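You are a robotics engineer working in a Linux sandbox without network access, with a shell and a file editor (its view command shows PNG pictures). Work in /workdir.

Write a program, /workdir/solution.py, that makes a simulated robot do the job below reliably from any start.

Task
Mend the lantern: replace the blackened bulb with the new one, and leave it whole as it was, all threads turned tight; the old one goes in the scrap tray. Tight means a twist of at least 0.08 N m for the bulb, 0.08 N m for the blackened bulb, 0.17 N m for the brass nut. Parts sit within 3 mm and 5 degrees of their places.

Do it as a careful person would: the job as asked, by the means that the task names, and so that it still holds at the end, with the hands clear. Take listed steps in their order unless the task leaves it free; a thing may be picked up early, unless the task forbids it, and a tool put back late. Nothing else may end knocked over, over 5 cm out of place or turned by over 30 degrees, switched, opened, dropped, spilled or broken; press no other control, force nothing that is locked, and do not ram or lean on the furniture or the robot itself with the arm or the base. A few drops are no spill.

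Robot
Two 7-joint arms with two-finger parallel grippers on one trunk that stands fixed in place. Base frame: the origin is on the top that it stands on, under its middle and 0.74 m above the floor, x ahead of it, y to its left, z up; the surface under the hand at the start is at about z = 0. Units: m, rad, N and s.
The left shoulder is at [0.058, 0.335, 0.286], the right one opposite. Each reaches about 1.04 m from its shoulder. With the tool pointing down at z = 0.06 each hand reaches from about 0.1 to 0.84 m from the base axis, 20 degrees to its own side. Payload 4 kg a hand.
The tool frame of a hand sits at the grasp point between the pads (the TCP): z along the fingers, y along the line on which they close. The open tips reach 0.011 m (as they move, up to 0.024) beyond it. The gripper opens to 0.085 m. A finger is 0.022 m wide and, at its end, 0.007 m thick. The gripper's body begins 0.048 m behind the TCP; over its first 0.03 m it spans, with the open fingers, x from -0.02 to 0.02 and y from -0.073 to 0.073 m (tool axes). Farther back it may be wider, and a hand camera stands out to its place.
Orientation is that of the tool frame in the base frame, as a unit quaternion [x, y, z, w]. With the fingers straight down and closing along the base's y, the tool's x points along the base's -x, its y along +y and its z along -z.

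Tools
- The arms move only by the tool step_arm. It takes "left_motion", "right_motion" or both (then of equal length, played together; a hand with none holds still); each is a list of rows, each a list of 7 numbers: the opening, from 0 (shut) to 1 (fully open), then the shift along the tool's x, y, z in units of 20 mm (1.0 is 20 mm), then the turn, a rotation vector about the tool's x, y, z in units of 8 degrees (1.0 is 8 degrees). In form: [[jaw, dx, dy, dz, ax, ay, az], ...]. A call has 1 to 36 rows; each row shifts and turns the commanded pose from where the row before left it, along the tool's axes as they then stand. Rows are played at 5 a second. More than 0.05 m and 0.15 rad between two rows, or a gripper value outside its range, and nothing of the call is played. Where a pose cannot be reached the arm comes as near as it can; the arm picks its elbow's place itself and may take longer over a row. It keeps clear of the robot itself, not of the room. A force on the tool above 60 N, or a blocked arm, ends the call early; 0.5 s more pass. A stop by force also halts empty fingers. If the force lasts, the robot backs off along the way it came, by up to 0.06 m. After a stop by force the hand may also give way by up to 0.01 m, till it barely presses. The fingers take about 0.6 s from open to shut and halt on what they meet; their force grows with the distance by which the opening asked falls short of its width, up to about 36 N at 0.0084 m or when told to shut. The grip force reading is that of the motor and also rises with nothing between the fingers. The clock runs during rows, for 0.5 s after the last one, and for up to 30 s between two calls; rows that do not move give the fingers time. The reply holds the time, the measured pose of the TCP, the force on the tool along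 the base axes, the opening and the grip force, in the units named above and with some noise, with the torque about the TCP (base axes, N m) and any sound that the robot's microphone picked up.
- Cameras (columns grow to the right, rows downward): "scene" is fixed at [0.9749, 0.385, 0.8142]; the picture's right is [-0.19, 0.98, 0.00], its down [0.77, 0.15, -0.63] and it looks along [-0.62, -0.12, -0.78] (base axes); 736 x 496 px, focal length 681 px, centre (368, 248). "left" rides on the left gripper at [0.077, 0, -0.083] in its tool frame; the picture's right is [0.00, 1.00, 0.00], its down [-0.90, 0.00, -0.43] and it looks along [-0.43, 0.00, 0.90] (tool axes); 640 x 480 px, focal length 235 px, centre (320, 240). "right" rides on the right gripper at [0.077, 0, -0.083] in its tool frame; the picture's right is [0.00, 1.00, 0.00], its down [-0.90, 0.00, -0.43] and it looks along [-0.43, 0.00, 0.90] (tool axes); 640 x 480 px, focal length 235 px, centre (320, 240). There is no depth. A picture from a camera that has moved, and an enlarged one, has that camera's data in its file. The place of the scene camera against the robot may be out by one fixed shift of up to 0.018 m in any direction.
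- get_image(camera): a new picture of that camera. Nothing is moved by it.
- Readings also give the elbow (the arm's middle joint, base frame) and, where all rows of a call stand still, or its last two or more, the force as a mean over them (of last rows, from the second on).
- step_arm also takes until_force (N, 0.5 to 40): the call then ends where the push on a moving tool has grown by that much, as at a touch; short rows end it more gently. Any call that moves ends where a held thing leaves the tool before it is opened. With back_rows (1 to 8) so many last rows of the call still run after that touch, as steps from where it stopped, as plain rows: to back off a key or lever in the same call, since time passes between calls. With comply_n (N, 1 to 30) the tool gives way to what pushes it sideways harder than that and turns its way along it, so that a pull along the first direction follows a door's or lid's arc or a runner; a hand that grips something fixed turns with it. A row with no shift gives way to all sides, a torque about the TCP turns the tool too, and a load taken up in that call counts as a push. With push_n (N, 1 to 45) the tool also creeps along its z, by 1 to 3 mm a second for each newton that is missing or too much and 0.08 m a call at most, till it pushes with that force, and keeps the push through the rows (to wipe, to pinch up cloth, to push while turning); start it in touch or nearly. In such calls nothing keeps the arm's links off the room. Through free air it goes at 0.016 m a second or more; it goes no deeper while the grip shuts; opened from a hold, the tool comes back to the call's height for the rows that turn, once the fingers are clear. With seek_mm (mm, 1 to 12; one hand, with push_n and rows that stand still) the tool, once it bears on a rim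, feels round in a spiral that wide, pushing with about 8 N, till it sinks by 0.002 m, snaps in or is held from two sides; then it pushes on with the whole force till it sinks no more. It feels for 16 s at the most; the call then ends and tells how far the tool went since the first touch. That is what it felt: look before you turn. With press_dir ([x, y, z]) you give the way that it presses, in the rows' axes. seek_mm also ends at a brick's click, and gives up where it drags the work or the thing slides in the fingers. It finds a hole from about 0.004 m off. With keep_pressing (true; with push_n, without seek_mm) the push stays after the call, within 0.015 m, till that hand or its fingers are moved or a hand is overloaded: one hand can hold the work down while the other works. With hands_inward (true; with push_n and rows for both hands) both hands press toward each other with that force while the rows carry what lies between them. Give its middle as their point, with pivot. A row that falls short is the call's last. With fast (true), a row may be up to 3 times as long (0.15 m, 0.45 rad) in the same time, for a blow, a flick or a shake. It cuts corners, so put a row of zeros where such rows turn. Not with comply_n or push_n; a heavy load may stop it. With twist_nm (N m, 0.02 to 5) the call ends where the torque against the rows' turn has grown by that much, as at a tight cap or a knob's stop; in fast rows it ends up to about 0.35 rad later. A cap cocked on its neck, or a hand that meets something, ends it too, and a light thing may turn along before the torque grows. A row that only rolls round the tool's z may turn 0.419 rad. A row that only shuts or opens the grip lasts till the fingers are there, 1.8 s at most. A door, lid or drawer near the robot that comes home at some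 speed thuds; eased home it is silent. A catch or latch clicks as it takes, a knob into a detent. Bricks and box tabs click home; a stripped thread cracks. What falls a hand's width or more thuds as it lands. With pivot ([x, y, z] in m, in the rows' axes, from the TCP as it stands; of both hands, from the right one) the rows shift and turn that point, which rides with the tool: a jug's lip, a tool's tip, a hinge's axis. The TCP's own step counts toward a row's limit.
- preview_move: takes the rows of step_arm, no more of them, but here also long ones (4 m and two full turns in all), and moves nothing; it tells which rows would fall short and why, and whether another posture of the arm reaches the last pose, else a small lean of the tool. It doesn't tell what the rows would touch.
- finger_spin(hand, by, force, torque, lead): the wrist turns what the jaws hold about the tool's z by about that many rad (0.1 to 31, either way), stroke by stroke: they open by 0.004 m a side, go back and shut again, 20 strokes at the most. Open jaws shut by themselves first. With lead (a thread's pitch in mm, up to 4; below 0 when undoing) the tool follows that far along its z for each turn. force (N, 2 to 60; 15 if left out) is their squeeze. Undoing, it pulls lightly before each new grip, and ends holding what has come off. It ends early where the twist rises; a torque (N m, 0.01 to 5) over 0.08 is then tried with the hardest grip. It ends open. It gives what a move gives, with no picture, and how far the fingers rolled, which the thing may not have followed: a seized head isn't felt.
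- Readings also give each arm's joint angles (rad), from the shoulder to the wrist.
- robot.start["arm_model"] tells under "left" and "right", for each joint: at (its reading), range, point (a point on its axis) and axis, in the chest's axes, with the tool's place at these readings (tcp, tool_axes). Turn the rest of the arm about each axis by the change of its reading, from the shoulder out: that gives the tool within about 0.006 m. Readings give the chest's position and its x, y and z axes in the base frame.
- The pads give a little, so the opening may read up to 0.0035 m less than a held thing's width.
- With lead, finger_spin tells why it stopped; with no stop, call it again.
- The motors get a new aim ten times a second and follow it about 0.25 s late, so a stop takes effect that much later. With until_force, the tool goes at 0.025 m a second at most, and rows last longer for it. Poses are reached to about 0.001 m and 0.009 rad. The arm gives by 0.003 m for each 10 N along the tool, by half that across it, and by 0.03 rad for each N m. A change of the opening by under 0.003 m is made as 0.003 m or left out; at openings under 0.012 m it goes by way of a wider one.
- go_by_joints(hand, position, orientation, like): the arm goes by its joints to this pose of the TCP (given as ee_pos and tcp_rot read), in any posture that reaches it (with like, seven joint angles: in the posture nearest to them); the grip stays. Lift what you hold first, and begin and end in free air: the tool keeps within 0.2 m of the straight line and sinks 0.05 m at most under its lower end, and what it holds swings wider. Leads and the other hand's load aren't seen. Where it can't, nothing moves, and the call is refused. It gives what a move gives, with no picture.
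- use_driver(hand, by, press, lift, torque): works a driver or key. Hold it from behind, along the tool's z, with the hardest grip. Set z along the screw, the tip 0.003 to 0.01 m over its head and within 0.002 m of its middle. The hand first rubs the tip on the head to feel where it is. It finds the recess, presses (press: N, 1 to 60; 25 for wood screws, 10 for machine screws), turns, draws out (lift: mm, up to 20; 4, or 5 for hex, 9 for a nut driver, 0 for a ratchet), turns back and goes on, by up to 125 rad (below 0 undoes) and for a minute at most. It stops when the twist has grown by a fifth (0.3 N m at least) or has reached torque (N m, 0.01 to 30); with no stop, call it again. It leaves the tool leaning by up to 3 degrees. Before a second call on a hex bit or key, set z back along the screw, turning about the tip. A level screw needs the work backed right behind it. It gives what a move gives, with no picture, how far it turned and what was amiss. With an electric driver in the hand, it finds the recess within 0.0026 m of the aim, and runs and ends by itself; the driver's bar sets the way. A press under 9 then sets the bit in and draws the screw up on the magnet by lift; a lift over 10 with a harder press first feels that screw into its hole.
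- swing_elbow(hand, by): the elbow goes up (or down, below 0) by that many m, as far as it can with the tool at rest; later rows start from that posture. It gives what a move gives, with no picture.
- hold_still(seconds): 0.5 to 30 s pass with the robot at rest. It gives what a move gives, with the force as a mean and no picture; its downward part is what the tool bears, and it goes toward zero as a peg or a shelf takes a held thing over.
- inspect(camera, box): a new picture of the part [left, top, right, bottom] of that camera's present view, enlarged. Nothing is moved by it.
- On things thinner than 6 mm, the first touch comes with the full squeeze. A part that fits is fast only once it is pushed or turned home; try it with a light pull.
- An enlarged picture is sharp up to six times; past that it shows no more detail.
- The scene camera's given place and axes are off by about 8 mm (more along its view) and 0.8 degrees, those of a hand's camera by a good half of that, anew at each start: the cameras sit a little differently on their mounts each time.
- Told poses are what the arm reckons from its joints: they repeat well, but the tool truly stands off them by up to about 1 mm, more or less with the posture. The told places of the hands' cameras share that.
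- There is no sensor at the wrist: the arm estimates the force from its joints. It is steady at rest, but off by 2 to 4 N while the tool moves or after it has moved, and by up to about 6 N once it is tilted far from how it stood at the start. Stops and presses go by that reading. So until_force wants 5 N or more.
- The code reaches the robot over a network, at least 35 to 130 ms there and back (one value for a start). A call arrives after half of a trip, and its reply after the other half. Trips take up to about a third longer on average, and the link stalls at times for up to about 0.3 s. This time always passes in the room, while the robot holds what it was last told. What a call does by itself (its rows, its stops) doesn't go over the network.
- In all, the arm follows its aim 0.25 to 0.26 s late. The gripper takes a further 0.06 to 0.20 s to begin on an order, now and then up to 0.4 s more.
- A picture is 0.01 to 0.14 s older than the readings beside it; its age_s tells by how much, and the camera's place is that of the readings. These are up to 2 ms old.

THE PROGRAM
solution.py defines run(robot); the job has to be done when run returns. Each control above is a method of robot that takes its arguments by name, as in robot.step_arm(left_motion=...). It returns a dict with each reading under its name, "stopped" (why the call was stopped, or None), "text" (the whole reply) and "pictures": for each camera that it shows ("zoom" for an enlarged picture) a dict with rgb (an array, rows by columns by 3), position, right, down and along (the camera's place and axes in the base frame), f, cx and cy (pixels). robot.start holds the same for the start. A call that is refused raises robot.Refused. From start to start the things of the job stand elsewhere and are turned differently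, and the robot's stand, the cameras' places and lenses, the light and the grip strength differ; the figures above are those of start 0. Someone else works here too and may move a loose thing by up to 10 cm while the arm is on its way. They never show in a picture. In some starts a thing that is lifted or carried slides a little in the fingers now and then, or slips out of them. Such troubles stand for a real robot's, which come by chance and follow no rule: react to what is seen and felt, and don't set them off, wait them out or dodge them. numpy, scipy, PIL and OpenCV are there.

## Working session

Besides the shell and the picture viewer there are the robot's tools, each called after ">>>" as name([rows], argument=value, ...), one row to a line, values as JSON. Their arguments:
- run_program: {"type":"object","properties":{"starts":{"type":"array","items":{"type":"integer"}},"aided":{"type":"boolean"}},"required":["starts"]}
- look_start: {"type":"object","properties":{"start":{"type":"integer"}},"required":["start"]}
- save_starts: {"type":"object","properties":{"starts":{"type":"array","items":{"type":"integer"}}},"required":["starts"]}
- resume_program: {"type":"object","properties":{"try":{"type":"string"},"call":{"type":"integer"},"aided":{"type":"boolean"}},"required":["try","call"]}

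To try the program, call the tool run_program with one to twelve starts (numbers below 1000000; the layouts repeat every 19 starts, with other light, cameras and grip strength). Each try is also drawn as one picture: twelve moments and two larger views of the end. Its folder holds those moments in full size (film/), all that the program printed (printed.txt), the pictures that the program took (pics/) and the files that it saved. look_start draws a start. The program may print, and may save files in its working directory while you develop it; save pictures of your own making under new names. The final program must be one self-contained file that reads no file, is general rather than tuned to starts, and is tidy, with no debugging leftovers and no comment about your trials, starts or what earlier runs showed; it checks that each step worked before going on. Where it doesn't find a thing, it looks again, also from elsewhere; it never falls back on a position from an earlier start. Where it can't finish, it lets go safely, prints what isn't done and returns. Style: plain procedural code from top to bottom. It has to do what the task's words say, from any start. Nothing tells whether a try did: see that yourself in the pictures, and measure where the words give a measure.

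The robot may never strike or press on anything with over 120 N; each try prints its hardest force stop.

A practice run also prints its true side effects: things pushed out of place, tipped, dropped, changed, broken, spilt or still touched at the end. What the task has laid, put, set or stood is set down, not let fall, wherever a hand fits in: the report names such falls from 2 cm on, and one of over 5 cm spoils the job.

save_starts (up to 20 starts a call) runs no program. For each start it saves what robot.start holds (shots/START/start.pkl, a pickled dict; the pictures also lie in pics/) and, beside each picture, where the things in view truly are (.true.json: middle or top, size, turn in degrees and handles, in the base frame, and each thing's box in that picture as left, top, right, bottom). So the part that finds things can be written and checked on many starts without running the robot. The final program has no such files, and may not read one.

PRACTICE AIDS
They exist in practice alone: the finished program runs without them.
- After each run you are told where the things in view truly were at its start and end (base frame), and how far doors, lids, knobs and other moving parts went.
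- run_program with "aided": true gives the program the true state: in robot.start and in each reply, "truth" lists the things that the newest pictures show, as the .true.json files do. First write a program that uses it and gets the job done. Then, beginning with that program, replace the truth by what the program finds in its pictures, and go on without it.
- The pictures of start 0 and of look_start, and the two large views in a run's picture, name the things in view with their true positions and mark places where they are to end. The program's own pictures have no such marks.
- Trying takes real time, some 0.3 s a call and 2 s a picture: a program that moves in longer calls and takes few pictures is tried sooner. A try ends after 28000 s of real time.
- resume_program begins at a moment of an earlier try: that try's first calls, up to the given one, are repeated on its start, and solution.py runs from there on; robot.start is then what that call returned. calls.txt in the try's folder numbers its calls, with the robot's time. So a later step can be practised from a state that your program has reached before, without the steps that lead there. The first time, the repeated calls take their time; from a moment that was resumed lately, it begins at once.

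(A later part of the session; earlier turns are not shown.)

```bash
cd /workdir; ls; wc -l src/*; cat src/00_sizes.py src/10_motion.py
```

```text
dev
log.txt
old
pics
runs
shots
solution.py
src
start0
   63 src/00_sizes.py
  301 src/10_motion.py
  121 src/20_pictures.py
  221 src/30_finders.py
  278 src/50_common.py
  282 src/60_nuts.py
  365 src/70_parts.py
   39 src/90_run.py
 1670 total
"""Mend the lantern: nuts, cage and globe off, bulb exchanged, everything back and tight."""
import cv2
import numpy as np
from scipy import ndimage
from scipy.optimize import least_squares
from scipy.spatial.transform import Rotation

UP = np.array([0.0, 0.0, 1.0])
FULL_OPENING = 0.085
ROW_SHIFT, ROW_TURN = 0.02, np.radians(8)
UPPER_ARM, FOREARM, WRIST_TO_TOOL = 0.421, 0.314, 0.31
MAP_CELL, MAP_REACH, CLEARANCE = 0.004, 1.4, 0.035

# Sizes of the parts, and their heights over the table in the whole lantern.
DISH_RADIUS, DISH_TOP, DISH_FLOOR = 0.121, 0.068, 0.056
STUD_RADIUS, STUD_TOP = 0.066, 0.0665
NUT_RADIUS, NUT_TOP, NUT_THREAD, NUT_PITCH = 0.01237, 0.075, 0.0062, 0.001
TAB_THICKNESS, TAB_HOLE = 0.003, 0.0035
GLOBE_RADIUS, GLOBE_SHOULDER = 0.029, 0.076
BULB_RADIUS, BULB_LENGTH, BULB_GLASS, BULB_PITCH = 0.0165, 0.079, 0.053, 0.0036
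GLASS_ALONG, GLASS_RADII = [-0.0265, -0.0183, 0.013, 0.0165, 0.0195, 0.0265], [0.0125, 0.0165, 0.0165, 0.0153, 0.013, 0.0045]
BULB_SEATED, BULB_LOOSE, SOCKET_TOP = 0.058, 0.070, 0.086
TRAY_TOP, TRAY_FLOOR, BLOCK_TOP = 0.03, 0.004, 0.026
LEAFLET_LENGTH, LEAFLET_DEPTH, LEAFLET_RUN, LEAFLET_TOP = 0.42, 0.215, 0.153, 0.27

# The middle of the lantern as (radius, top) steps, by its topmost part; and a part on the table as (radius, top).
STAGES = {"socket": [(0.021, SOCKET_TOP)], "bulb": [(0.025, BULB_LOOSE + BULB_LENGTH)], "globe": [(GLOBE_RADIUS, 0.15)],
          "cage": [(0.045, 0.15), (0.03, 0.165), (0.013, 0.184)]}
ON_TABLE = {"bulb": (0.05, 2 * BULB_RADIUS), "globe": (0.045, 0.094), "cage": (0.08, 0.128)}

# How nuts and bulbs are held: the tool's lean, its distance from the part, and the jaws' openings.
NUT_LEAN, NUT_DEPTH, NUT_SWEEP = np.radians(15), 0.019, np.radians([10, 17, 42])
NUT_CLEAR, NUT_ROLL, NUT_GRIP, NUT_SQUEEZE = 0.032, 0.028, 0.018, 0.014
BULB_HOLD, BULB_CLEAR, BULB_GRIP, BULB_STROKE, TRAY_LEAN = 0.071, 0.046, 0.026, 2.2, np.radians(48)

# The two covers: the height and the width at which each is gripped, how far that lies beyond the tool's point,
# the openings that clear and hold it, half the size of its foot, and what it covers.
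COVERS = {"cage": dict(height=0.1195, width=0.0215, depth=0.0175, clear=0.05, shut=0.012, foot=(0.045, 0.078), under="globe"),
          "globe": dict(height=0.064, width=0.058, depth=0.008, clear=0.08, shut=0.052, foot=(0.027, 0.027), under="bulb")}

# The leans that take the hand nearer to its shoulder or farther from it than it gets upright.
LEANS = np.radians([0, 18, -18])
HAND_CAMERA = np.array([0.077, 0.0, -0.083])

state = {}


class Trouble(Exception):
    """A step did not work."""


class NoWay(Trouble):
    """The hand gets to none of the poses that would do."""


class Slipped(Trouble):
    """The fingers do not hold what they should."""


class Misfit(Slipped):
    """What the fingers hold does not go into its place."""


# ---------------------------------------------------------------- geometry

def unit(angle):
    return np.array([np.cos(angle), np.sin(angle), 0.0])


def heading_of(vector):
    return np.arctan2(vector[1], vector[0])


def wrap(angle):
    return (angle + np.pi) % (2 * np.pi) - np.pi


def at_height(point, z):
    return np.array([point[0], point[1], z])


def gap(a, b):
    return np.hypot(a[..., 0] - b[..., 0], a[..., 1] - b[..., 1])


def turned(vector):
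    return Rotation.from_rotvec(vector).as_matrix()


def turn_of(matrix):
    return Rotation.from_matrix(matrix).as_rotvec()


def attitude(heading, lean=0.0):
    """Fingers down, the camera away from heading, the wrist leaning toward it."""
    return turned(heading * UP) @ np.diag([-1.0, 1.0, -1.0]) @ turned([0.0, lean, 0.0])


def heading_and_swing(axes):
    pivot = np.cross(-UP, axes[:, 2])
    sine = np.linalg.norm(pivot)
    swing = pivot / max(sine, 1e-9) * np.arctan2(sine, -axes[2, 2])
    return heading_of((turned(-swing) @ axes)[:, 1]) - np.pi / 2, swing


def circle(middle, radius, count=24):
    return np.array([middle + radius * unit(2 * np.pi * i / count) for i in range(count)])


def lattice(low, high):
    sides = [np.linspace(a, b, 2 + int((b - a) / 0.012)) for a, b in zip(low, high)]
    return np.stack(np.meshgrid(*sides), -1).reshape(-1, 3)


def disc(radius, cell, size=None):
    steps = np.arange(-round((size or radius) / cell), round((size or radius) / cell) + 1) * cell
    return (np.hypot(*np.meshgrid(steps, steps)) <= radius).astype(np.float32)


# ---------------------------------------------------------------- moving

def command(control, **arguments):
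    reply = getattr(state["robot"], control)(**arguments)
    state["now"].update(reply)
    return reply


def reading(hand, name):
    return np.array(state["now"][f"{hand}_{name}"])


def pose(hand):
    return reading(hand, "ee_pos"), Rotation.from_quat(reading(hand, "tcp_rot")).as_matrix()


def facing(hand):
    return heading_and_swing(pose(hand)[1])[0]


def lean_of(hand):
    return np.arcsin(pose(hand)[1][2, 0])


def shoulder(hand):
    points = state["robot"].start["arm_model"][hand]["point"]
    return at_height(points[0], points[1][2]) + state["now"]["chest position"]


def rows_along(start, path, longest, widest=0.147):
    """Rows through (place, axes, opening) points, in whole steps of 0.1 mm and 1 mrad."""
    place, axes = start
    rows = []
    for goal, goal_axes, opening in path:
        count = max(np.linalg.norm(goal - place) / longest, np.linalg.norm(turn_of(axes.T @ goal_axes)) / widest)
        for left in range(max(1, int(np.ceil(count))), 0, -1):
            shift = np.round(axes.T @ (goal - place) / left, 4)
            turn = np.round(turn_of(axes.T @ goal_axes) / left, 3)
            place, axes = place + axes @ shift, axes @ turned(turn)
            rows.append([float(x) for x in (opening / FULL_OPENING, *shift / ROW_SHIFT, *turn / ROW_TURN)])
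    return rows


def follow(hand, path, start=None, longest=0.04, **options):
    """Play a path; true if it ended at the touch or twist that was asked for."""
    rows = rows_along(start or pose(hand), path, longest)
    state["opening"][hand] = path[-1][2]
    for first in range(0, len(rows), 36):
        reply = command("step_arm", **{f"{hand}_motion": rows[first:first + 36]}, **options)
        why = reply["stopped"] or ""
        if "left the tool" in why:
            raise Slipped(f"the {hand} hand lost what it held")
        if "out of reach" in reply["text"]:
            raise Trouble(f"the {hand} hand fell short of its path")
        if "asked" in why:
            return True
        if why:
            raise Trouble(why)
    return False


def move(hand, place, axes=None, opening=None, **options):
    axes = pose(hand)[1] if axes is None else axes
    return follow(hand, [(place, axes, state["opening"][hand] if opening is None else opening)], **options)


def rise(hand, by, **options):
    return move(hand, pose(hand)[0] + by * UP, **options)


def set_opening(hand, opening):
    move(hand, *pose(hand), opening)
    return float(reading(hand, "gripper_width"))


def in_reach(hand, poses):
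    rows = rows_along(pose(hand), [(*each, state["opening"][hand]) for each in poses], longest=9, widest=9)
    return "every row is in reach" in state["robot"].preview_move(**{f"{hand}_motion": rows})["text"]


def elbow_and_wrist(hand, place, axes):
    """Where these joints lie for a pose of the tool, with the elbow up."""
    wrist = place - WRIST_TO_TOOL * axes[:, 2]
    span = np.linalg.norm(wrist - shoulder(hand))
    out = (wrist - shoulder(hand)) / span
    up = (UP - out[2] * out) / np.sqrt(1 - out[2] ** 2)
    cosine = min(1.0, (UPPER_ARM ** 2 + span ** 2 - FOREARM ** 2) / (2 * UPPER_ARM * span))
    return shoulder(hand) + UPPER_ARM * (cosine * out + np.sqrt(1 - cosine ** 2) * up), wrist


def arm_spans(hand, place, axes):
    """Whether the wrist of this pose lies at a workable distance from the shoulder."""
    return 0.238 < np.linalg.norm(elbow_and_wrist(hand, place, axes)[1] - shoulder(hand)) < 0.728


def strain(hand, place, axes):
    """Over 1 where this pose needs the arm folded or stretched far, or the wrist nearly straight, bent or twisted far."""
    elbow, wrist = elbow_and_wrist(hand, place, axes)
    span, aside = np.linalg.norm(wrist - shoulder(hand)), unit(heading_of(wrist - shoulder(hand)) + np.pi / 2)
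    forearm = (wrist - elbow) / np.linalg.norm(wrist - elbow)
    hinge = np.cross(forearm, axes[:, 2]) / np.linalg.norm(np.cross(forearm, axes[:, 2]))
    bend, roll, twist = np.arccos(np.clip([forearm @ axes[:, 2], hinge @ aside, -hinge @ axes[:, 1]], -1, 1))
    return max(span / 0.69, 0.26 / span, abs(bend - 1.1) / 0.85, roll / 1.8, twist / 1.8)


def easy_headings(hand, place, count):
    """Headings all round, those that twist the wrist least at this place first."""
    turns = sorted((wrap(2 * np.pi * i / count) for i in range(count)), key=abs)
    return [heading_of(shoulder(hand) - place) + turn for turn in turns]


def upright_poses(hand, place):
    return [(place, attitude(heading)) for heading in easy_headings(hand, place, 4)]


def within_reach(hand, place):
    """The nearest place at the same height that the hand reaches with its fingers down."""
    away, up = at_height(place - shoulder(hand), 0.0), place[2] + WRIST_TO_TOOL - shoulder(hand)[2]
    distance = np.linalg.norm(away)
    return place + away * (np.clip(distance, 0.19, np.sqrt(0.71 ** 2 - up ** 2)) / distance - 1)


def straighten(hand):
    """Bring the arm back into its plain posture, high over the table."""
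    place, axes = pose(hand)
    way_up = [(place + 0.06 * UP, axes), (within_reach(hand, at_height(place, 0.36)), axes)]
    if place[2] < 0.3:
        if not in_reach(hand, way_up):
            return
        follow(hand, [(*each, state["opening"][hand]) for each in way_up])
    bearing, sense = heading_of(state.get("lantern", place) - shoulder(hand)), 1 if hand == "right" else -1
    for distance in (0.42, 0.55, 0.3):
        for turn in (0.0, 1.5, -1.5):
            try:
                command("go_by_joints", hand=hand, like=[sense * bearing, 0.3, 0.0, 1.6, 0.0, 1.2, sense * turn],
                        position=list(at_height(shoulder(hand) + distance * unit(bearing), 0.36)),
                        orientation=list(Rotation.from_matrix(attitude(bearing + np.pi + turn)).as_quat()))
                return
            except state["robot"].Refused:
                continue


def keep_elbow_up(hand):
    if reading(hand, "elbow")[2] < elbow_and_wrist(hand, *pose(hand))[0][2] - 0.03:
        command("swing_elbow", hand=hand, by=0.3)


def mind_posture(hand):
    """Keep the elbow up, and the shoulder and the wrist from staying turned over."""
    keep_elbow_up(hand)
    joints = reading(hand, "joint angles")
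    if abs(joints[2]) > 1.5 or abs(joints[4]) > 2.2 or joints[5] < 0:
        straighten(hand)


# ---------------------------------------------------------------- keeping clear

def tip_reach(opening):
    return np.sqrt(0.0572 ** 2 - (opening / 2 - 0.0057) ** 2) - 0.0335


def hand_points(opening):
    """Points that fill the fingers, their links, the camera and the wrist, in the tool's frame."""
    tip, pad = tip_reach(opening), opening / 2
    half = np.vstack([lattice(*box) for box in (
        ((-0.011, pad, tip - 0.01), (0.011, pad + 0.008, tip)),
        ((-0.011, pad, tip - 0.044), (0.011, pad + 0.013, tip - 0.01)),
        ((-0.0135, 0, -0.04), (0.0135, pad + 0.031, tip - 0.044)),
        ((-0.0195, 0, -0.09), (0.0195, 0.06 + 0.155 * opening, -0.04)),
        ((-0.053, 0, -0.122), (0.098, 0.015, -0.084)),
        ((-0.0375, 0, -0.14), (0.0375, 0.0375, -0.103)),
        ((-0.05, 0, -0.36), (0.075, 0.05, -0.138)))])
    return np.vstack([half, half * [1, -1, 1]])


def map_cells(points):
    return np.round((np.asarray(points)[:, :2] + MAP_REACH) / MAP_CELL).astype(np.int32)


def height_map(margin, without=()):
    """How high things stand over each cell of the table, each widened by the margin."""
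    heights = np.zeros((round(2 * MAP_REACH / MAP_CELL),) * 2, np.float32)
    slabs = [slab for name, thing in state["things"].items() if name not in without for slab in thing]
    for outline, top in sorted(slabs, key=lambda slab: slab[1]):
        cv2.fillConvexPoly(heights, cv2.convexHull(map_cells(outline)), float(top))
    return cv2.dilate(heights, disc(margin, MAP_CELL).astype(np.uint8))


def headroom(heights, hand, points, place, axes):
    """How far these points of the hand stay over everything, and the forearm too, wherever the elbow swings."""
    elbow, wrist = elbow_and_wrist(hand, place, axes)
    out = (wrist - shoulder(hand)) / np.linalg.norm(wrist - shoulder(hand))
    forearms = np.vstack([np.linspace(wrist, wrist + turned(swing * out) @ (elbow - wrist), 12) for swing in (-0.8, 0.0, 0.8)])
    spots = np.vstack([place + points @ axes.T, *(forearms[:, None] + circle(-0.055 * UP, 0.06, 6))])
    columns, rows = map_cells(spots).T
    return (spots[:, 2] - heights[rows, columns]).min()


def crossings(hand, start, goal):
    """Ways from one pose to another, in an arc about the shoulder: the wrist unwinding first, then round the other way."""
    (first, swing), (last, goal_swing) = heading_and_swing(start[1]), heading_and_swing(goal[1])
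    (bearing, goal_bearing), ranges = zip(*((heading_of(p - shoulder(hand)), gap(p, shoulder(hand))) for p, _ in (start, goal)))
    sweep = wrap(goal_bearing - bearing)
    roll = reading(hand, "joint angles")[6] * (1 if hand == "right" else -1)
    best = wrap(last - goal_bearing - np.pi) - roll - wrap(first - bearing - np.pi - roll) + sweep
    for spin in (best, best - np.copysign(2 * np.pi, best)):
        count = max(gap(start[0], goal[0]) / 0.035, abs(spin) / 0.28, np.linalg.norm(goal_swing - swing) / 0.14)
        yield [(at_height(shoulder(hand) + np.interp(s, (0, 1), ranges) * unit(bearing + s * sweep), np.interp(s, (0, 1), (start[0][2], goal[0][2]))),
                turned(swing + s * (goal_swing - swing)) @ attitude(first + s * spin))
               for s in np.linspace(0, 1, 2 + min(int(count), 28))]


def try_travel(hand, place, axes, then=()):
    """Go up, over everything and down to a pose, if that and the poses after it are in reach."""
    heights = height_map(0.012)
    points = np.vstack([hand_points(state["opening"][hand]), *state["load"][hand]])
    for way in crossings(hand, pose(hand), (place, axes)):
        least = ndimage.maximum_filter1d([p[2] + CLEARANCE - headroom(heights, hand, points, p, a) for p, a in way], 3)
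        least = np.minimum(np.maximum.accumulate(least), np.maximum.accumulate(least[::-1])[::-1])
        way = [(at_height(p, max(p[2], z)), a) for (p, a), z in zip(way, least)]
        if least.max() < 0.5 and in_reach(hand, [*way, (place, axes), *then]):
            if way[0][0][2] > pose(hand)[0][2] + 0.002:
                move(hand, *way[0])
            follow(hand, [(*each, state["opening"][hand]) for each in way[1:]])
            if way[-1][0][2] > place[2] + 0.002:
                move(hand, place, axes)
            return True
    return False


def travel_to_any(hand, poses, above=0.0):
    """Travel to a height above the first of these poses that can be reached, and return that pose."""
    poses = sorted((each for each in poses if arm_spans(hand, *each)), key=lambda each: round(max(1.0, strain(hand, *each)), 2))
    for ready in (mind_posture, straighten) if poses else ():
        ready(hand)
        for place, axes in poses[:40]:
            if try_travel(hand, place + above * UP, axes, [(place, axes)]):
                return place, axes
    raise NoWay(f"the {hand} hand finds no clear way")


def travel(hand, place, axes, above=0.0):
    travel_to_any(hand, [(place, axes)], above)
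```

```bash
cd /workdir; cat src/20_pictures.py src/30_finders.py
```

```text
# ---------------------------------------------------------------- pictures

def mounted(picture, mount):
    """A picture with its camera's place and axes, corrected by a shift and a turn of the mount."""
    axes = np.column_stack([picture["right"], picture["down"], picture["along"]])
    return dict(picture, place=picture["position"] + axes @ mount[:3], axes=axes @ turned(mount[3:]))


def project(view, points):
    local = (np.asarray(points) - view["place"]) @ view["axes"]
    return view["f"] * local[..., :2] / np.maximum(local[..., 2:], 1e-4) + [view["cx"], view["cy"]]


def hand_camera(hand):
    """The hand's camera as it stands now, without a new picture."""
    start = state["robot"].start
    first, (place, axes) = mounted(start["pictures"][hand], state["mount"][hand]), pose(hand)
    since = axes @ Rotation.from_quat(start[f"{hand}_tcp_rot"]).as_matrix().T
    return dict(first, place=place + since @ (first["place"] - start[f"{hand}_ee_pos"]), axes=since @ first["axes"])


def look(hand, middle=None, reach=None):
    """A new picture from the hand, enlarged to what lies within reach of middle."""
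    if middle is None:
        return mounted(command("get_image", camera=hand)["pictures"][hand], state["mount"][hand])
    camera = hand_camera(hand)
    size = np.array(camera["rgb"].shape[1::-1])
    pixels = project(camera, circle(middle, reach))
    half = size * np.clip((np.ptp(pixels, axis=0) / size).max(), 1 / 6, 1) / 2
    centre = np.clip((pixels.min(0) + pixels.max(0)) / 2, half, size - half)
    box = [int(round(x)) for x in (*(centre - half), *(centre + half))]
    return mounted(command("inspect", camera=hand, box=box)["pictures"]["zoom"], state["mount"][hand])


def colours_at(view, points, blur=0.0):
    """Colours at a two-dimensional array of points; NaN outside the picture."""
    image = view["rgb"].astype(np.float32)
    if blur:
        image = cv2.GaussianBlur(image, (0, 0), blur)
    pixels = np.clip(project(view, points) - 0.5, -9, 9999).astype(np.float32)
    return cv2.remap(image, pixels[..., 0], pixels[..., 1], cv2.INTER_LINEAR, borderValue=(np.nan,) * 3)


def level_grid(middle, reach, z, cell):
    steps = np.arange(-round(reach / cell), round(reach / cell) + 1) * cell
    x, y = np.meshgrid(middle[0] + steps, middle[1] + steps)
    return np.stack([x, y, np.full_like(x, z)], -1)


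def share(values, kernel):
    """For each cell, the mean of the values under the kernel."""
    return cv2.filter2D(values.astype(np.float32), -1, kernel / kernel.sum(), borderType=cv2.BORDER_CONSTANT)


def peaks(score, grid, least, apart, most):
    score, found = np.nan_to_num(score), []
    while len(found) < most and score.max() > least:
        found.append(grid.reshape(-1, 3)[score.argmax()])
        score[gap(grid, found[-1]) < apart] = -np.inf
    return found


def patches(mask, grid, least):
    """The points of each connected patch of at least this area, the largest first."""
    labels, _ = ndimage.label(mask)
    areas = np.bincount(labels.ravel())[1:] * gap(grid[0, 0], grid[0, 1]) ** 2
    return [grid[labels == i + 1] for i in np.argsort(-areas) if areas[i] > least]


def brightness(colours):
    return colours.mean(-1)


def yellowness(colours):
    return colours[..., :2].mean(-1) - colours[..., 2]


def warmth(colours):
    return (colours[..., 0] - colours[..., 2]) / (brightness(colours) + 1e-3)


def is_brass(colours):
    red, green, blue = np.moveaxis(colours, -1, 0)
    return (blue < 0.62 * green) & (green > 0.62 * red) & (yellowness(colours) > 35)


def is_red(colours):
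    return (colours[..., 0] > 1.7 * colours[..., 1]) & (colours[..., 0] > 0.25)


def against_table(view, grid, blur=0.0):
    """Colours on a grid, as multiples of the colour of the table round its middle."""
    colours = colours_at(view, grid, blur)
    near = colours[(gap(grid, grid.mean((0, 1))) < 0.35) & (np.abs(warmth(colours)) < 0.25)]
    if len(near) == 0:
        return colours * np.nan
    return colours / np.median(near[brightness(near) > 0.6 * np.percentile(brightness(near), 85)], axis=0)


def fit_circle(view, middle, radius, feature, leeway, rays=72):
    """Fit a level circle at whose edge the feature falls: its middle, its radius and the share of the edge seen."""
    ways = circle(np.zeros(3), 1.0, rays)
    fit = np.array([middle[0], middle[1], radius])
    for span in (leeway, leeway / 2, leeway / 3):
        start = at_height(fit, middle[2])
        radii = fit[2] + np.linspace(-1.3, 1.3, 105) * span
        levels = feature(colours_at(view, start + radii[None, :, None] * ways[:, None], 1.0))
        fall = np.nan_to_num(-ndimage.gaussian_filter1d(levels, 0.00012 / (radii[1] - radii[0]), order=1))[:, 12:-12]
        sharp = fall.max(1) > max(1e-6, 0.3 * np.percentile(fall.max(1), 70))
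        if sharp.sum() < rays / 4:
            return middle, radius, 0.0
        edge = (start + radii[12:-12][fall.argmax(1), None] * ways)[sharp]

        def misses(x):
            return np.append(gap(edge, x) - x[2], 0.3 * (x[2] - radius))

        for scale in (span / 3, 0.0002):
            fit = least_squares(misses, fit, loss="cauchy", f_scale=scale, x_scale=0.001).x
    return at_height(fit, middle[2]), fit[2], np.sum(np.abs(misses(fit)[:-1]) < 0.0005) / rays


# ---------------------------------------------------------------- finding things in a picture

def dishes_in(view, middle, reach):
    """Places where a dark round dish with brass on it may stand, the likeliest first."""
    cell = 0.005
    grid = level_grid(middle, reach, DISH_TOP, cell)
    colours = colours_at(view, grid)
    dark = brightness(colours) < 0.62 * np.percentile(brightness(view["rgb"]), 70)
    rim = disc(0.112, cell) - disc(0.05, cell, 0.112)
    around = disc(0.17, cell) - disc(0.135, cell, 0.17)
    brass = share(is_brass(colours), disc(0.085, cell)) > 0.003
    return peaks(share(dark, rim) - share(dark, around) + 0.2 * brass, grid, 0.3, 0.1, 3)


def nuts_in(view, middle, reach):
    """Middle and radius of each nut's top face as it shows at the level of middle, the nearest first."""
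    cell = 0.001
    grid = level_grid(middle, reach + 0.02, middle[2], cell)
    colours = colours_at(view, grid, 0.7)
    brass = is_brass(colours)
    if not brass.any():
        return []
    face = np.where(brass, np.minimum(1, yellowness(colours) / np.percentile(yellowness(colours)[brass], 40)), 0)
    score = share(face, disc(0.012, cell) - disc(0.004, cell, 0.012)) - share(face, disc(0.02, cell) - disc(0.014, cell, 0.02))
    fits = [fit_circle(view, place, NUT_RADIUS, yellowness, 0.003) for place in peaks(score, grid, 0.4, 0.02, 4)]
    return sorted(((place, radius) for place, radius, seen in fits
                   if seen > 0.5 and abs(radius / NUT_RADIUS - 1) < 0.2 and gap(place, middle) < reach),
                  key=lambda fit: gap(fit[0], middle))


def solve_mount(sightings, nuts):
    """The camera's mount and the nuts' places that best explain where the nuts were sighted, and the misfit."""
    def misses(x):
        tops = [at_height(x[6 + 2 * i:], NUT_TOP) for i in (0, 1)]
        errors = [(project(mounted(picture, x[:6]), tops[i]) - pixel) / picture["f"]
                  * np.linalg.norm(tops[i] - picture["position"]) / 0.0004 for picture, i, pixel in sightings]
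        return np.concatenate(errors + [x[:3] / 0.004, x[3:6] / 0.006, [(gap(*tops) - 2 * STUD_RADIUS) / 0.0002]])

    x = least_squares(misses, np.r_[np.zeros(6), nuts[0][:2], nuts[1][:2]], loss="soft_l1", f_scale=2, x_scale=0.001).x
    return x[:6], [at_height(x[6:], NUT_TOP), at_height(x[8:], NUT_TOP)], np.median(np.abs(misses(x))) * 0.0004


def bare_table_in(view, grid):
    colours = against_table(view, grid, 1.0)
    level = brightness(colours)
    smooth = np.hypot(*np.gradient(level)) < 0.035
    return smooth & (level > 0.75) & (level < 1.4) & (np.abs(warmth(colours)) < 0.06) & (gap(grid, view["place"]) < 0.42)


def wooden_things_in(view, middle, reach):
    """Patches that show wood both at the table's level and at the height of the bulb's block."""
    grid = level_grid(middle, reach, 0.0, 0.002)
    wood = gap(grid, view["place"]) < 0.45
    for z in (0.002, BLOCK_TOP - 0.004):
        colours = against_table(view, grid + z * UP)
        wood &= (warmth(colours) > 0.3) & ~is_red(colours)
    return patches(cv2.morphologyEx(wood.astype(np.uint8), cv2.MORPH_OPEN, np.ones((5, 5))), grid, 0.001)


def tray_in(view, middle, reach):
    """The corners of the red tray's rim, if all of it shows."""
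    grid = level_grid(middle, reach, TRAY_TOP, 0.002)
    for patch in patches(is_red(against_table(view, grid)), grid, 0.012):
        frame = cv2.minAreaRect(patch[:, :2].astype(np.float32))
        if np.abs(np.sort(frame[1]) - [0.12, 0.16]).max() < 0.02:
            return np.array([at_height(corner, TRAY_TOP) for corner in cv2.boxPoints(frame)], float)
    return None


def holds_bulb(view, tray):
    """Whether something as large as a bulb hides the red floor of the tray with these corners."""
    steps = np.linspace(0.1, 0.9, 60)[:, None]
    colours = colours_at(view, tray[0] + steps[:, None] * (tray[1] - tray[0]) + steps * (tray[3] - tray[0]))
    return np.mean(colours[..., 0] < 1.4 * colours[..., 1]) > 0.05


def leaflet_in(views, lantern):
    """The leaning leaflet as a flight of slabs, from the edge that it stands on."""
    grid = level_grid(lantern, 0.45, 0.0, 0.003)
    paper = np.zeros(grid.shape[:2], np.uint8)
    for view in views:
        colours = against_table(view, grid, 0.7)
        tint = np.nan_to_num(warmth(colours))
        seen = (tint > 0.05) & (tint < 0.2) & (brightness(colours) > 0.7) & (gap(grid, lantern) < 0.45)
        paper |= cv2.morphologyEx(seen.astype(np.uint8), cv2.MORPH_OPEN, np.ones((3, 3)))
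    for patch in patches(cv2.morphologyEx(paper, cv2.MORPH_CLOSE, np.ones((7, 7))), grid, 0.01)[:1]:
        hull = cv2.approxPolyDP(cv2.convexHull(patch[:, :2].astype(np.float32)), 0.006, True)[:, 0]
        corners = [at_height(corner, 0.0) for corner in hull]
        edges = [(a, b) for a, b in zip(corners, corners[1:] + corners[:1]) if np.cross(b - a, lantern - a)[2] < 0]
        if edges:
            a, b = max(edges, key=lambda edge: gap(*edge))
            along = (b - a) / gap(a, b)
            spare, back = max(0.01, LEAFLET_LENGTH - gap(a, b)), np.cross(UP, along)
            return [([end + depth * back for end in (a - spare * along, b + spare * along)
                      for depth in (step * LEAFLET_RUN / 20, LEAFLET_DEPTH)], (step + 1) * LEAFLET_TOP / 20)
                    for step in range(20)]
    return []


def white_things_in(view, middle, reach):
    """Places where something white and as small as the bulb's glass lies, the likeliest first."""
    cell = 0.002
    grid = level_grid(middle, reach + 0.05, BULB_RADIUS, cell)
    white = np.nan_to_num(against_table(view, grid).min(-1), nan=1.0)
    score = share(white, disc(0.011, cell)) - np.maximum(1, share(np.maximum(white, 1), disc(0.046, cell) - disc(0.036, cell, 0.046)))
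    return peaks(score * (gap(grid, middle) < reach), grid, 0.08, 0.05, 4)


def thread_in(view, glass, heading):
    """How strongly ribs of the bulb's pitch show beyond this end of its glass."""
    steps, sides = np.arange(0.031, 0.05, 0.0003), np.linspace(-0.008, 0.008, 9)[:, None, None] * unit(heading + np.pi / 2)
    slopes = np.gradient(brightness(colours_at(view, glass + steps[:, None] * unit(heading) + sides, 1.0)), axis=1)
    return np.abs(np.nan_to_num(slopes) @ (np.hanning(len(steps)) * np.exp(2j * np.pi * steps / BULB_PITCH))).mean()


def bulb_in(view, middle):
    """The middle of the lying bulb's glass, by the best fit of its outline, and the heading from its base to its tip."""
    cell = 0.0005
    grid, local = level_grid(middle, 0.055, middle[2], cell), level_grid(np.zeros(3), 0.032, 0.0, cell)
    slopes = np.gradient(np.nan_to_num(brightness(against_table(view, grid, 1.0)), nan=1.0))
    edges = slopes / np.maximum(np.hypot(*slopes), 0.05)
    fits = []
    for heading in np.radians(np.arange(0, 360, 2)):
        radii = np.interp(local @ unit(heading), GLASS_ALONG, GLASS_RADII, left=0, right=0)
        outline = np.gradient(ndimage.gaussian_filter(1.0 * (np.abs(local @ unit(heading + np.pi / 2)) < radii), 0.8))
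        score = sum(cv2.filter2D(edge, -1, part) for edge, part in zip(edges, outline)) / np.hypot(*outline).sum()
        score *= gap(grid, middle) < 0.022
        fits.append((score.max(), grid.reshape(-1, 3)[score.argmax()], heading))
    fits.sort(key=lambda fit: -fit[0])
    for score, glass, heading in fits[:30]:
        if score > 0.35 and thread_in(view, glass, heading + np.pi) > 3 * thread_in(view, glass, heading):
            return glass, heading
    return None


def cage_in(view, middle, reach):
    """The middle of the cage's foot, at the level of middle, and the heading of its tabs."""
    cell = 0.0015
    grid = level_grid(middle, reach + 0.095, middle[2], cell)
    dark = brightness(against_table(view, grid)) < 0.6
    local = level_grid(np.zeros(3), 0.095, 0.0, cell)
    ring = share(dark, disc(0.044, cell, 0.095) - disc(0.037, cell, 0.095))
    best, found = 0.95, None
    for heading in np.radians(np.arange(0, 180, 4)):
        along, across = np.abs(local @ unit(heading)), np.abs(local @ unit(heading + np.pi / 2))
        tabs = (along > 0.045) & (along < 0.077) & (across < 0.009)
        beside = (along > 0.056) & (along < 0.09) & (across < 0.026) & ((across > 0.014) | (along > 0.082))
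        score = (0.5 * ring + share(dark, 1.0 * tabs) - share(dark, 1.0 * beside)) * (gap(grid, middle) < reach)
        if score.max() > best:
            best, found = score.max(), (grid.reshape(-1, 3)[score.argmax()], heading)
    return found


def tab_holes_in(view, middle, heading):
    """The holes of both tabs, seen against the table; their known distance gives their height."""
    holes = []
    for guess in (middle + side * STUD_RADIUS * unit(heading) for side in (1, -1)):
        grid = level_grid(guess, 0.009, middle[2], 0.0002)
        level = np.nan_to_num(brightness(colours_at(view, grid, 1.0)))
        near = level[gap(grid, guess) < 0.006]
        light = level > (np.percentile(near, 25) + np.percentile(near, 93)) / 2
        spots = [patch.mean(0) for patch in patches(light, grid, 0.000012) if np.ptp(patch, axis=0).max() < 2.6 * TAB_HOLE]
        if not spots:
            return None
        holes.append(min(spots, key=lambda spot: gap(spot, guess)))
    return [view["place"] + (hole - view["place"]) * 2 * STUD_RADIUS / gap(*holes) for hole in holes]


def cage_wires():
    """Points on the cage's rings, bars, tabs and knob, from the middle of its foot; x runs along the tabs."""
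    rings = [circle(z * UP, 0.0395, 12) for z in (0.0015, 0.034, 0.073)]
    bars = [circle(z * UP, radius, 8)[1::2] for radius, z in ((0.04, 0.017), (0.04, 0.054), (0.04, 0.085), (0.026, 0.098))]
    tabs = [(x, y, 0.0015) for x in (-0.075, -0.055, 0.055, 0.075) for y in (-0.008, 0.008)]
    return np.vstack([*rings, *bars, tabs, circle(0.11 * UP, 0.009, 4), circle(0.125 * UP, 0.009, 4)])


def fallen_cage_in(views, middle, reach):
    """Foot and axes of the cage however it lies: its wires show dark in every view, and the air between them does not."""
    def poses_of(guesses):
        axes = (Rotation.from_rotvec(guesses[:, 3:] * [1, 1, 0]) * Rotation.from_rotvec(guesses[:, 3:] * UP)).as_matrix()
        feet = guesses[:, :3] - 0.06 * axes[:, :, 2]
        feet[:, 2] = guesses[:, 2] - (axes[:, 2] @ wires.T).min(1)
        return feet, axes

    def misfits(guesses):
        feet, axes = poses_of(guesses)
        points, far = feet[:, None] + np.vstack([wires, air]) @ axes.transpose(0, 2, 1), 0.0
        for view, distance in zip(views, distances):
            pixels = np.moveaxis(project(view, points)[..., ::-1] - 0.5, -1, 0)
            far = np.maximum(far, ndimage.map_coordinates(distance, pixels, order=1) * (view["place"][2] - points[..., 2]) / view["f"])
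        return np.minimum(far[:, :len(wires)], 0.025).mean(1) + np.maximum(0.004 - far[:, len(wires):], 0).mean(1)

    wires, air = cage_wires(), np.vstack([circle(z * UP, 0.02, 6) for z in (0.02, 0.054)])
    distances = [ndimage.distance_transform_edt(view["rgb"].max(-1) > 0.6 * np.percentile(brightness(view["rgb"]), 75)) for view in views]
    centre, spans = np.array([*middle[:2], 0.015, 0, 0, 0]), np.array([reach, reach, 0.015, 2.0, 2.0, np.pi / 2])
    chance = np.random.default_rng(0)
    guesses = centre + spans * chance.uniform(-1, 1, (20000, 6))
    guesses = guesses[np.argsort(misfits(guesses))[:300]]
    scores = misfits(guesses)
    for step in np.geomspace(1.0, 0.02, 240):
        tries = guesses + step * chance.normal(size=guesses.shape) * [0.01, 0.01, 0.005, 0.25, 0.25, 0.4]
        new = misfits(tries)
        guesses, scores = np.where((new < scores)[:, None], tries, guesses), np.minimum(new, scores)
    feet, axes = poses_of(guesses)
    fallen_cage_in.debug = scores, feet, axes
    return (feet[scores.argmin()], axes[scores.argmin()]) if scores.min() < 0.001 else None


def globes_in(view, middle, reach):
    """Middles of faint round outlines as wide as the globe, at the level of middle, the likeliest first."""
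    cell = 0.001
    grid = level_grid(middle, reach + 0.035, middle[2], cell)
    level = ndimage.gaussian_filter(np.nan_to_num(brightness(against_table(view, grid, 1.0)), nan=1.0), 0.8)
    slopes = np.gradient(level)
    rim = disc(GLOBE_RADIUS + 0.001, cell) - disc(GLOBE_RADIUS - 0.001, cell, GLOBE_RADIUS + 0.001)
    outward = (np.indices(rim.shape) - len(rim) // 2) * cell / GLOBE_RADIUS
    score = sum(cv2.filter2D(slope / np.maximum(np.hypot(*slopes), 0.008), -1, way * rim / rim.sum())
                for slope, way in zip(slopes, outward))
    return peaks(score * (gap(grid, middle) < reach), grid, 0.25, 0.03, 3)
```

```bash
cd /workdir; cat src/50_common.py src/90_run.py
```

```text
# ---------------------------------------------------------------- holding and placing

def grip(hand, opening, width, load):
    """Shut on a thing of this width; load is the room it takes up, in the tool's frame."""
    if not -0.004 < set_opening(hand, opening) - width < 0.007:
        raise Slipped(f"the {hand} hand missed its grip")
    state["load"][hand] = [load]


def let_go(hand, opening):
    state["load"][hand] = []
    set_opening(hand, opening)


def close_in(hand, place, axes):
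    """Bring the open fingers down round a thing."""
    move(hand, at_height(place, pose(hand)[0][2]), axes)
    if move(hand, place, axes, until_force=8) and pose(hand)[0][2] > place[2] + 0.003:
        rise(hand, 0.03)
        raise Slipped(f"the {hand} hand came down on something")


def feel_down(hand, depth):
    """Sink gently till something is touched; the tool's height there."""
    if not rise(hand, -depth, longest=0.002, until_force=6):
        raise Misfit(f"the {hand} hand felt nothing under it")
    return pose(hand)[0][2]


def move_exactly(hand, place, axes):
    for _ in range(3):
        if gap(pose(hand)[0], place) > 0.0003:
            move(hand, place, axes)


def lower_into(hand, place, axes, rim, spacing):
    """Lower the held thing, which may have slid down in the fingers, into its seat; while it lands on the rim, try round about.

    The search goes widest along the pads, for that is the way in which a thing swings between them.
    """
    def land(offset):
        over = min(landings, default=place[2] + 0.008) + rim + 0.003
        rise(hand, over - pose(hand)[0][2], longest=0.005)
        move_exactly(hand, at_height(place + offset, over), axes)
        return feel_down(hand, over - place[2] + 0.012)

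    if move(hand, place + (rim + 0.011) * UP, axes, until_force=8):
        raise Misfit("a part catches on the way to its seat")
    across = unit(heading_of(axes[:, 1]))
    steps = sorted(((a + b % 2 / 2, 0.87 * b) for a in range(-5, 5) for b in range(-2, 3)), key=lambda s: np.hypot(s[0], 2 * s[1]))
    offsets = [spacing * (a * np.cross(across, UP) + b * across) for a, b in steps[:13]]
    landings = []
    for offset in offsets:
        landings.append(land(offset))
        if min(landings) < place[2] + 0.45 * rim or np.ptp(landings) > 0.6 * rim:
            if landings[-1] < min(landings) + 0.3 * rim or land(offsets[np.argmin(landings)]) < min(landings) + 0.3 * rim:
                return
    raise Misfit("a part does not go into its seat")


def with_retries(step, *arguments):
    """Do a step, and begin it anew each time that a grip fails."""
    for _ in range(8):
        try:
            return step(*arguments)
        except Slipped as slip:
            print(f"Trying again: {slip}.")
            command("hold_still", seconds=1.0)
    raise Trouble("a grip fails again and again")


def roomy(hand, poses, opening, without=(), margins=(0.02, 0.01, 0.004, 0.0)):
    """Those poses at which the hand touches nothing, the ones with most room first."""
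    poses, points, found = list(poses), hand_points(opening), []
    for margin in margins:
        heights = height_map(margin, without)
        clear = [headroom(heights, hand, points, *each) > 0.002 for each in poses]
        found += [each for each, ok in zip(poses, clear) if ok]
        poses = [each for each, ok in zip(poses, clear) if not ok]
    return found


def look_from_above(hand, middle, z, reach=None):
    """Look with the camera as nearly straight over middle as the arm gets, and the tool at the height z."""
    attitudes = [attitude(heading, lean) for lean in LEANS[:2] for heading in easy_headings(hand, middle, 12)]
    poses = [(at_height(middle - axes @ HAND_CAMERA, z), axes) for axes in attitudes]
    try:
        travel_to_any(hand, roomy(hand, poses, state["opening"][hand], margins=[0.012]))
    except NoWay:
        travel_to_any(hand, roomy(hand, upright_poses(hand, within_reach(hand, at_height(middle, z))), state["opening"][hand]))
    return look(hand, None if reach is None else middle, reach)


def places_to_try(hand, spot, guesses_in):
    """Where a thing was last, and then wherever something like it shows in wider looks."""
    yield spot
    ahead = unit(heading_of(spot - shoulder(hand)))
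    for out, z, reach in ((0.05, 0.28, 0.14), (-0.04, 0.24, 0.14), (0.09, 0.34, 0.3)):
        yield from guesses_in(look_from_above(hand, spot + out * ahead, z, reach + 0.07), spot, reach)


def find(hand, name, spot, guesses_in, sight):
    """Where a loose thing is, as sighted from close over it."""
    for guess in places_to_try(hand, spot, guesses_in):
        try:
            for _ in range(3):
                before, guess = guess, sight(hand, guess)
                if gap(guess, before) < 0.008:
                    return guess
        except (NoWay, Slipped):
            continue
    raise Trouble(f"{name} is not to be seen")


def near_robot(points):
    """Which points lie by an arm's stand or under the hand that waits."""
    stands = np.minimum(gap(points, shoulder("left")), gap(points, shoulder("right")))
    return (stands < 0.06) | (gap(points, waiting_place(state["helper"])) < 0.1)


def parking_spots(hand, radius):
    """Places with this much bare table round them and out of the way of the work, the best first."""
    grid, bare = state["table"]
    columns, rows = map_cells(grid.reshape(-1, 3)).T
    free = bare & ~near_robot(grid) & (height_map(0.008)[rows, columns] == 0).reshape(bare.shape)
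    room, away = ndimage.distance_transform_edt(free) * MAP_CELL - radius, gap(grid, shoulder(hand))
    score = 1 + 5 * np.minimum(room, 0.035) + np.minimum(gap(grid, state["lantern"]), 0.28) - 0.5 * away
    for spot in state["spots"].values():
        score += np.minimum(gap(grid, spot), 0.2)
    return peaks(score * (room > 0) * (away > 0.3) * (away < 0.67), grid, 0, 0.04, 8)


def waiting_place(hand):
    """High up and drawn in, on the side where the hand began."""
    bearing = heading_of(state["robot"].start[f"{hand}_ee_pos"] - shoulder(hand))
    return at_height(shoulder(hand) + 0.32 * unit(bearing), 0.38)


def withdraw(hand):
    travel_to_any(hand, upright_poses(hand, waiting_place(hand)))


def step_aside(hand):
    """Stretch the arm out low along the table, so that the other hand can work close by its shoulder."""
    turn = np.radians(-20 if hand == "right" else 20)
    bearings = [state["outward"] + each for each in (turn, 2 * turn, 0.0)]
    travel_to_any(hand, [(at_height(shoulder(hand) + 0.62 * unit(each), 0.22), attitude(each + np.pi)) for each in bearings])


def take_turn(hand):
    """Make this hand the one that works at the lantern."""
    if state["working"] != hand:
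        (withdraw if hand == state["main"] else step_aside)(state["working"])
        state["working"] = hand


def lantern_stands(stage):
    state["stage"] = stage
    state["things"]["lantern"] = [(circle(state["lantern"], radius), top) for radius, top in STAGES[stage]]


def over_lantern(hand):
    return gap(pose(hand)[0], state["lantern"]) < 0.06


# ---------------------------------------------------------------- getting to know the table

def find_lantern():
    """Choose the hand that does most of the work and bring it over the lantern."""
    for hand in ("left", "right"):
        try_travel(hand, within_reach(hand, at_height(pose(hand)[0], 0.36)), pose(hand)[1])
    for _ in range(2):
        scene = mounted(command("get_image", camera="scene")["pictures"]["scene"], np.zeros(6))
        for guess in dishes_in(scene, np.array([0.3, 0.0, 0.0]), 0.8):
            hand, other = sorted(("left", "right"), key=lambda each: gap(shoulder(each), guess))
            state.update(main=hand, working=hand, helper=other)
            withdraw(other)
            for turn in np.radians([150, 90, 210, 270]):
                axes = attitude(heading_of(guess - shoulder(hand)) + turn)
                if not try_travel(hand, within_reach(hand, at_height(guess, 0.35)), axes):
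                    continue
                guess = (dishes_in(look(hand), guess, 0.35) or [guess])[0]
                middle = at_height(guess, NUT_TOP)
                tops = [top for top, _ in nuts_in(look(hand, middle, 0.12), middle, 0.1)]
                if len(tops) == 2 and abs(gap(*tops) - 2 * STUD_RADIUS) < 0.012:
                    return note_lantern(tops)
    raise Trouble("the lantern is not to be seen")


def note_lantern(tops):
    state["tops"] = sorted(tops, key=np.linalg.norm)
    state["lantern"] = at_height(np.mean(tops, axis=0), 0.0)
    state["outward"] = heading_of(state["tops"][1] - state["tops"][0])
    state["things"]["dish"] = [(circle(state["lantern"], DISH_RADIUS + 0.001), DISH_TOP),
                               (circle(state["lantern"], 0.088), NUT_TOP)]
    lantern_stands("cage")


def calibrate(hand):
    """Sight both nuts from several sides and heights to learn how the hand's camera sits."""
    middle, sightings = at_height(state["lantern"], NUT_TOP), []
    for z, turn in ((0.34, 90), (0.24, 90), (0.24, 180), (0.24, 270), (0.34, 270), (0.28, 225), (0.28, 135), (0.3, 45)):
        if len(sightings) < 9 and try_travel(hand, within_reach(hand, at_height(middle, z)), attitude(state["outward"] + np.radians(turn))):
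            view = look(hand, middle, 0.1)
            for index, top in enumerate(state["tops"]):
                sightings += [(view, index, project(view, seen)) for seen, _ in nuts_in(view, top, 0.025)[:1]]
    if len(sightings) >= 6:
        state["mount"][hand], tops, misfit = solve_mount(sightings, state["tops"])
        if misfit < 0.0006:
            return tops
    raise Trouble(f"the {hand} camera does not see the nuts well enough")


def survey():
    """Map the bare table and what stands on it, looking from more places until tray and new bulb are found."""
    hand, lantern, outward = state["main"], state["lantern"], state["outward"]
    views = []
    for out, aside, turn in ((0, 0, 270), (0, 0, 90), (0.33, 0, 90), (0.33, 0, 270), (0.2, -0.15, 180), (0.45, 0.1, 180)):
        place = within_reach(hand, at_height(lantern + out * unit(outward) + aside * unit(outward + np.pi / 2), 0.35))
        if try_travel(hand, place, attitude(outward + np.radians(turn))):
            views.append(look(hand))
        if len(views) >= 3 and note_table(views):
            return
    raise Trouble("the tray or the new bulb is not to be seen")


def note_table(views):
    """Note what these pictures show of the table; true if the tray and the new bulb are among it."""
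    lantern = state["lantern"]
    grid = level_grid(lantern, 0.7, 0.0, MAP_CELL)
    bare = np.any([bare_table_in(view, grid) for view in views], axis=0)
    labels, _ = ndimage.label(~bare)
    state["table"] = grid, bare | (np.bincount(labels.ravel())[labels] * MAP_CELL ** 2 < 0.0004)
    state["things"]["leaflet"] = leaflet_in(views, lantern)
    state["things"]["wood"] = [(patch, BLOCK_TOP) for view in views for patch in wooden_things_in(view, lantern, 0.55)]
    trays = [tray for tray in (tray_in(view, lantern, 0.6) for view in views) if tray is not None]
    whites = [spot for view in views[::-1] for spot in bulbs_in(view, lantern, 0.55)]
    if trays and whites:
        note_tray(trays[-1])
        note_spot("bulb", whites[0])
    return bool(trays and whites)


def note_tray(corners):
    state["tray"] = corners
    state["things"]["tray"] = [(corners[[i - 1, i]], TRAY_TOP) for i in range(4)]


def note_spot(name, spot):
    radius, top = ON_TABLE[name]
    state["spots"][name] = at_height(spot, 0.0)
    state["things"][name] = [(circle(spot, radius), top)]


def forget_spot(name):
    state["spots"].pop(name, None)
    state["things"].pop(name, None)


def on_open_table(spot):
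    """Whether there is table about this spot, and neither the leaflet nor the robot on it."""
    grid, bare = state["table"]
    column, row = map_cells([spot])[0]
    covered = height_map(0.01, ["dish", "wood", "tray", *state["spots"]])[row, column] > 0
    return bare[gap(grid, spot) < 0.07].mean() > 0.1 and not covered and not near_robot(spot)


def bulbs_in(view, middle, reach):
    return filter(on_open_table, white_things_in(view, middle, reach))


def prepare():
    find_lantern()
    note_lantern(calibrate(state["main"]))
    survey()
    state["nuts"] = [plan_nut(top) for top in state["tops"]]


# ---------------------------------------------------------------- the job

def stand_clear():
    """Set down whatever is still held, and take the hands away."""
    hand = state["working"]
    try:
        if state["load"][hand]:
            rise(hand, -pose(hand)[0][2], until_force=6)
        let_go(hand, min(FULL_OPENING, float(reading(hand, "gripper_width")) + 0.012))
        take_turn(state["main"])
        withdraw(state["main"])
    except (Trouble, state["robot"].Refused) as trouble:
        print(f"The hands may not be clear: {trouble}.")


def run(robot):
    hands = ("left", "right")
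    state.update(robot=robot, now=dict(robot.start), things={}, spots={}, headings={}, main="left", working="left",
                 load={hand: [] for hand in hands}, opening={hand: FULL_OPENING for hand in hands},
                 mount={hand: np.zeros(6) for hand in hands})
    to_do = [("finding the parts", prepare),
             ("taking off the near nut", take_off_nut, 0),
             ("taking off the far nut", take_off_nut, 1),
             ("taking off the cage", take_off_cage),
             ("taking off the globe", take_off_globe),
             ("laying the blackened bulb in the tray", scrap_old_bulb),
             ("screwing the new bulb tight", fit_new_bulb),
             ("putting back the globe", put_back_globe),
             ("putting back the cage", put_back_cage),
             ("screwing the far nut tight", put_back_nut, 1),
             ("screwing the near nut tight", put_back_nut, 0)]
    try:
        while to_do:
            with_retries(*to_do[0][1:])
            del to_do[0]
        print("The lantern is mended.")
    except (Trouble, robot.Refused) as trouble:
        print(f"Stopped: {trouble}. Not done: {', '.join(step[0] for step in to_do)}.")
    stand_clear()
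```

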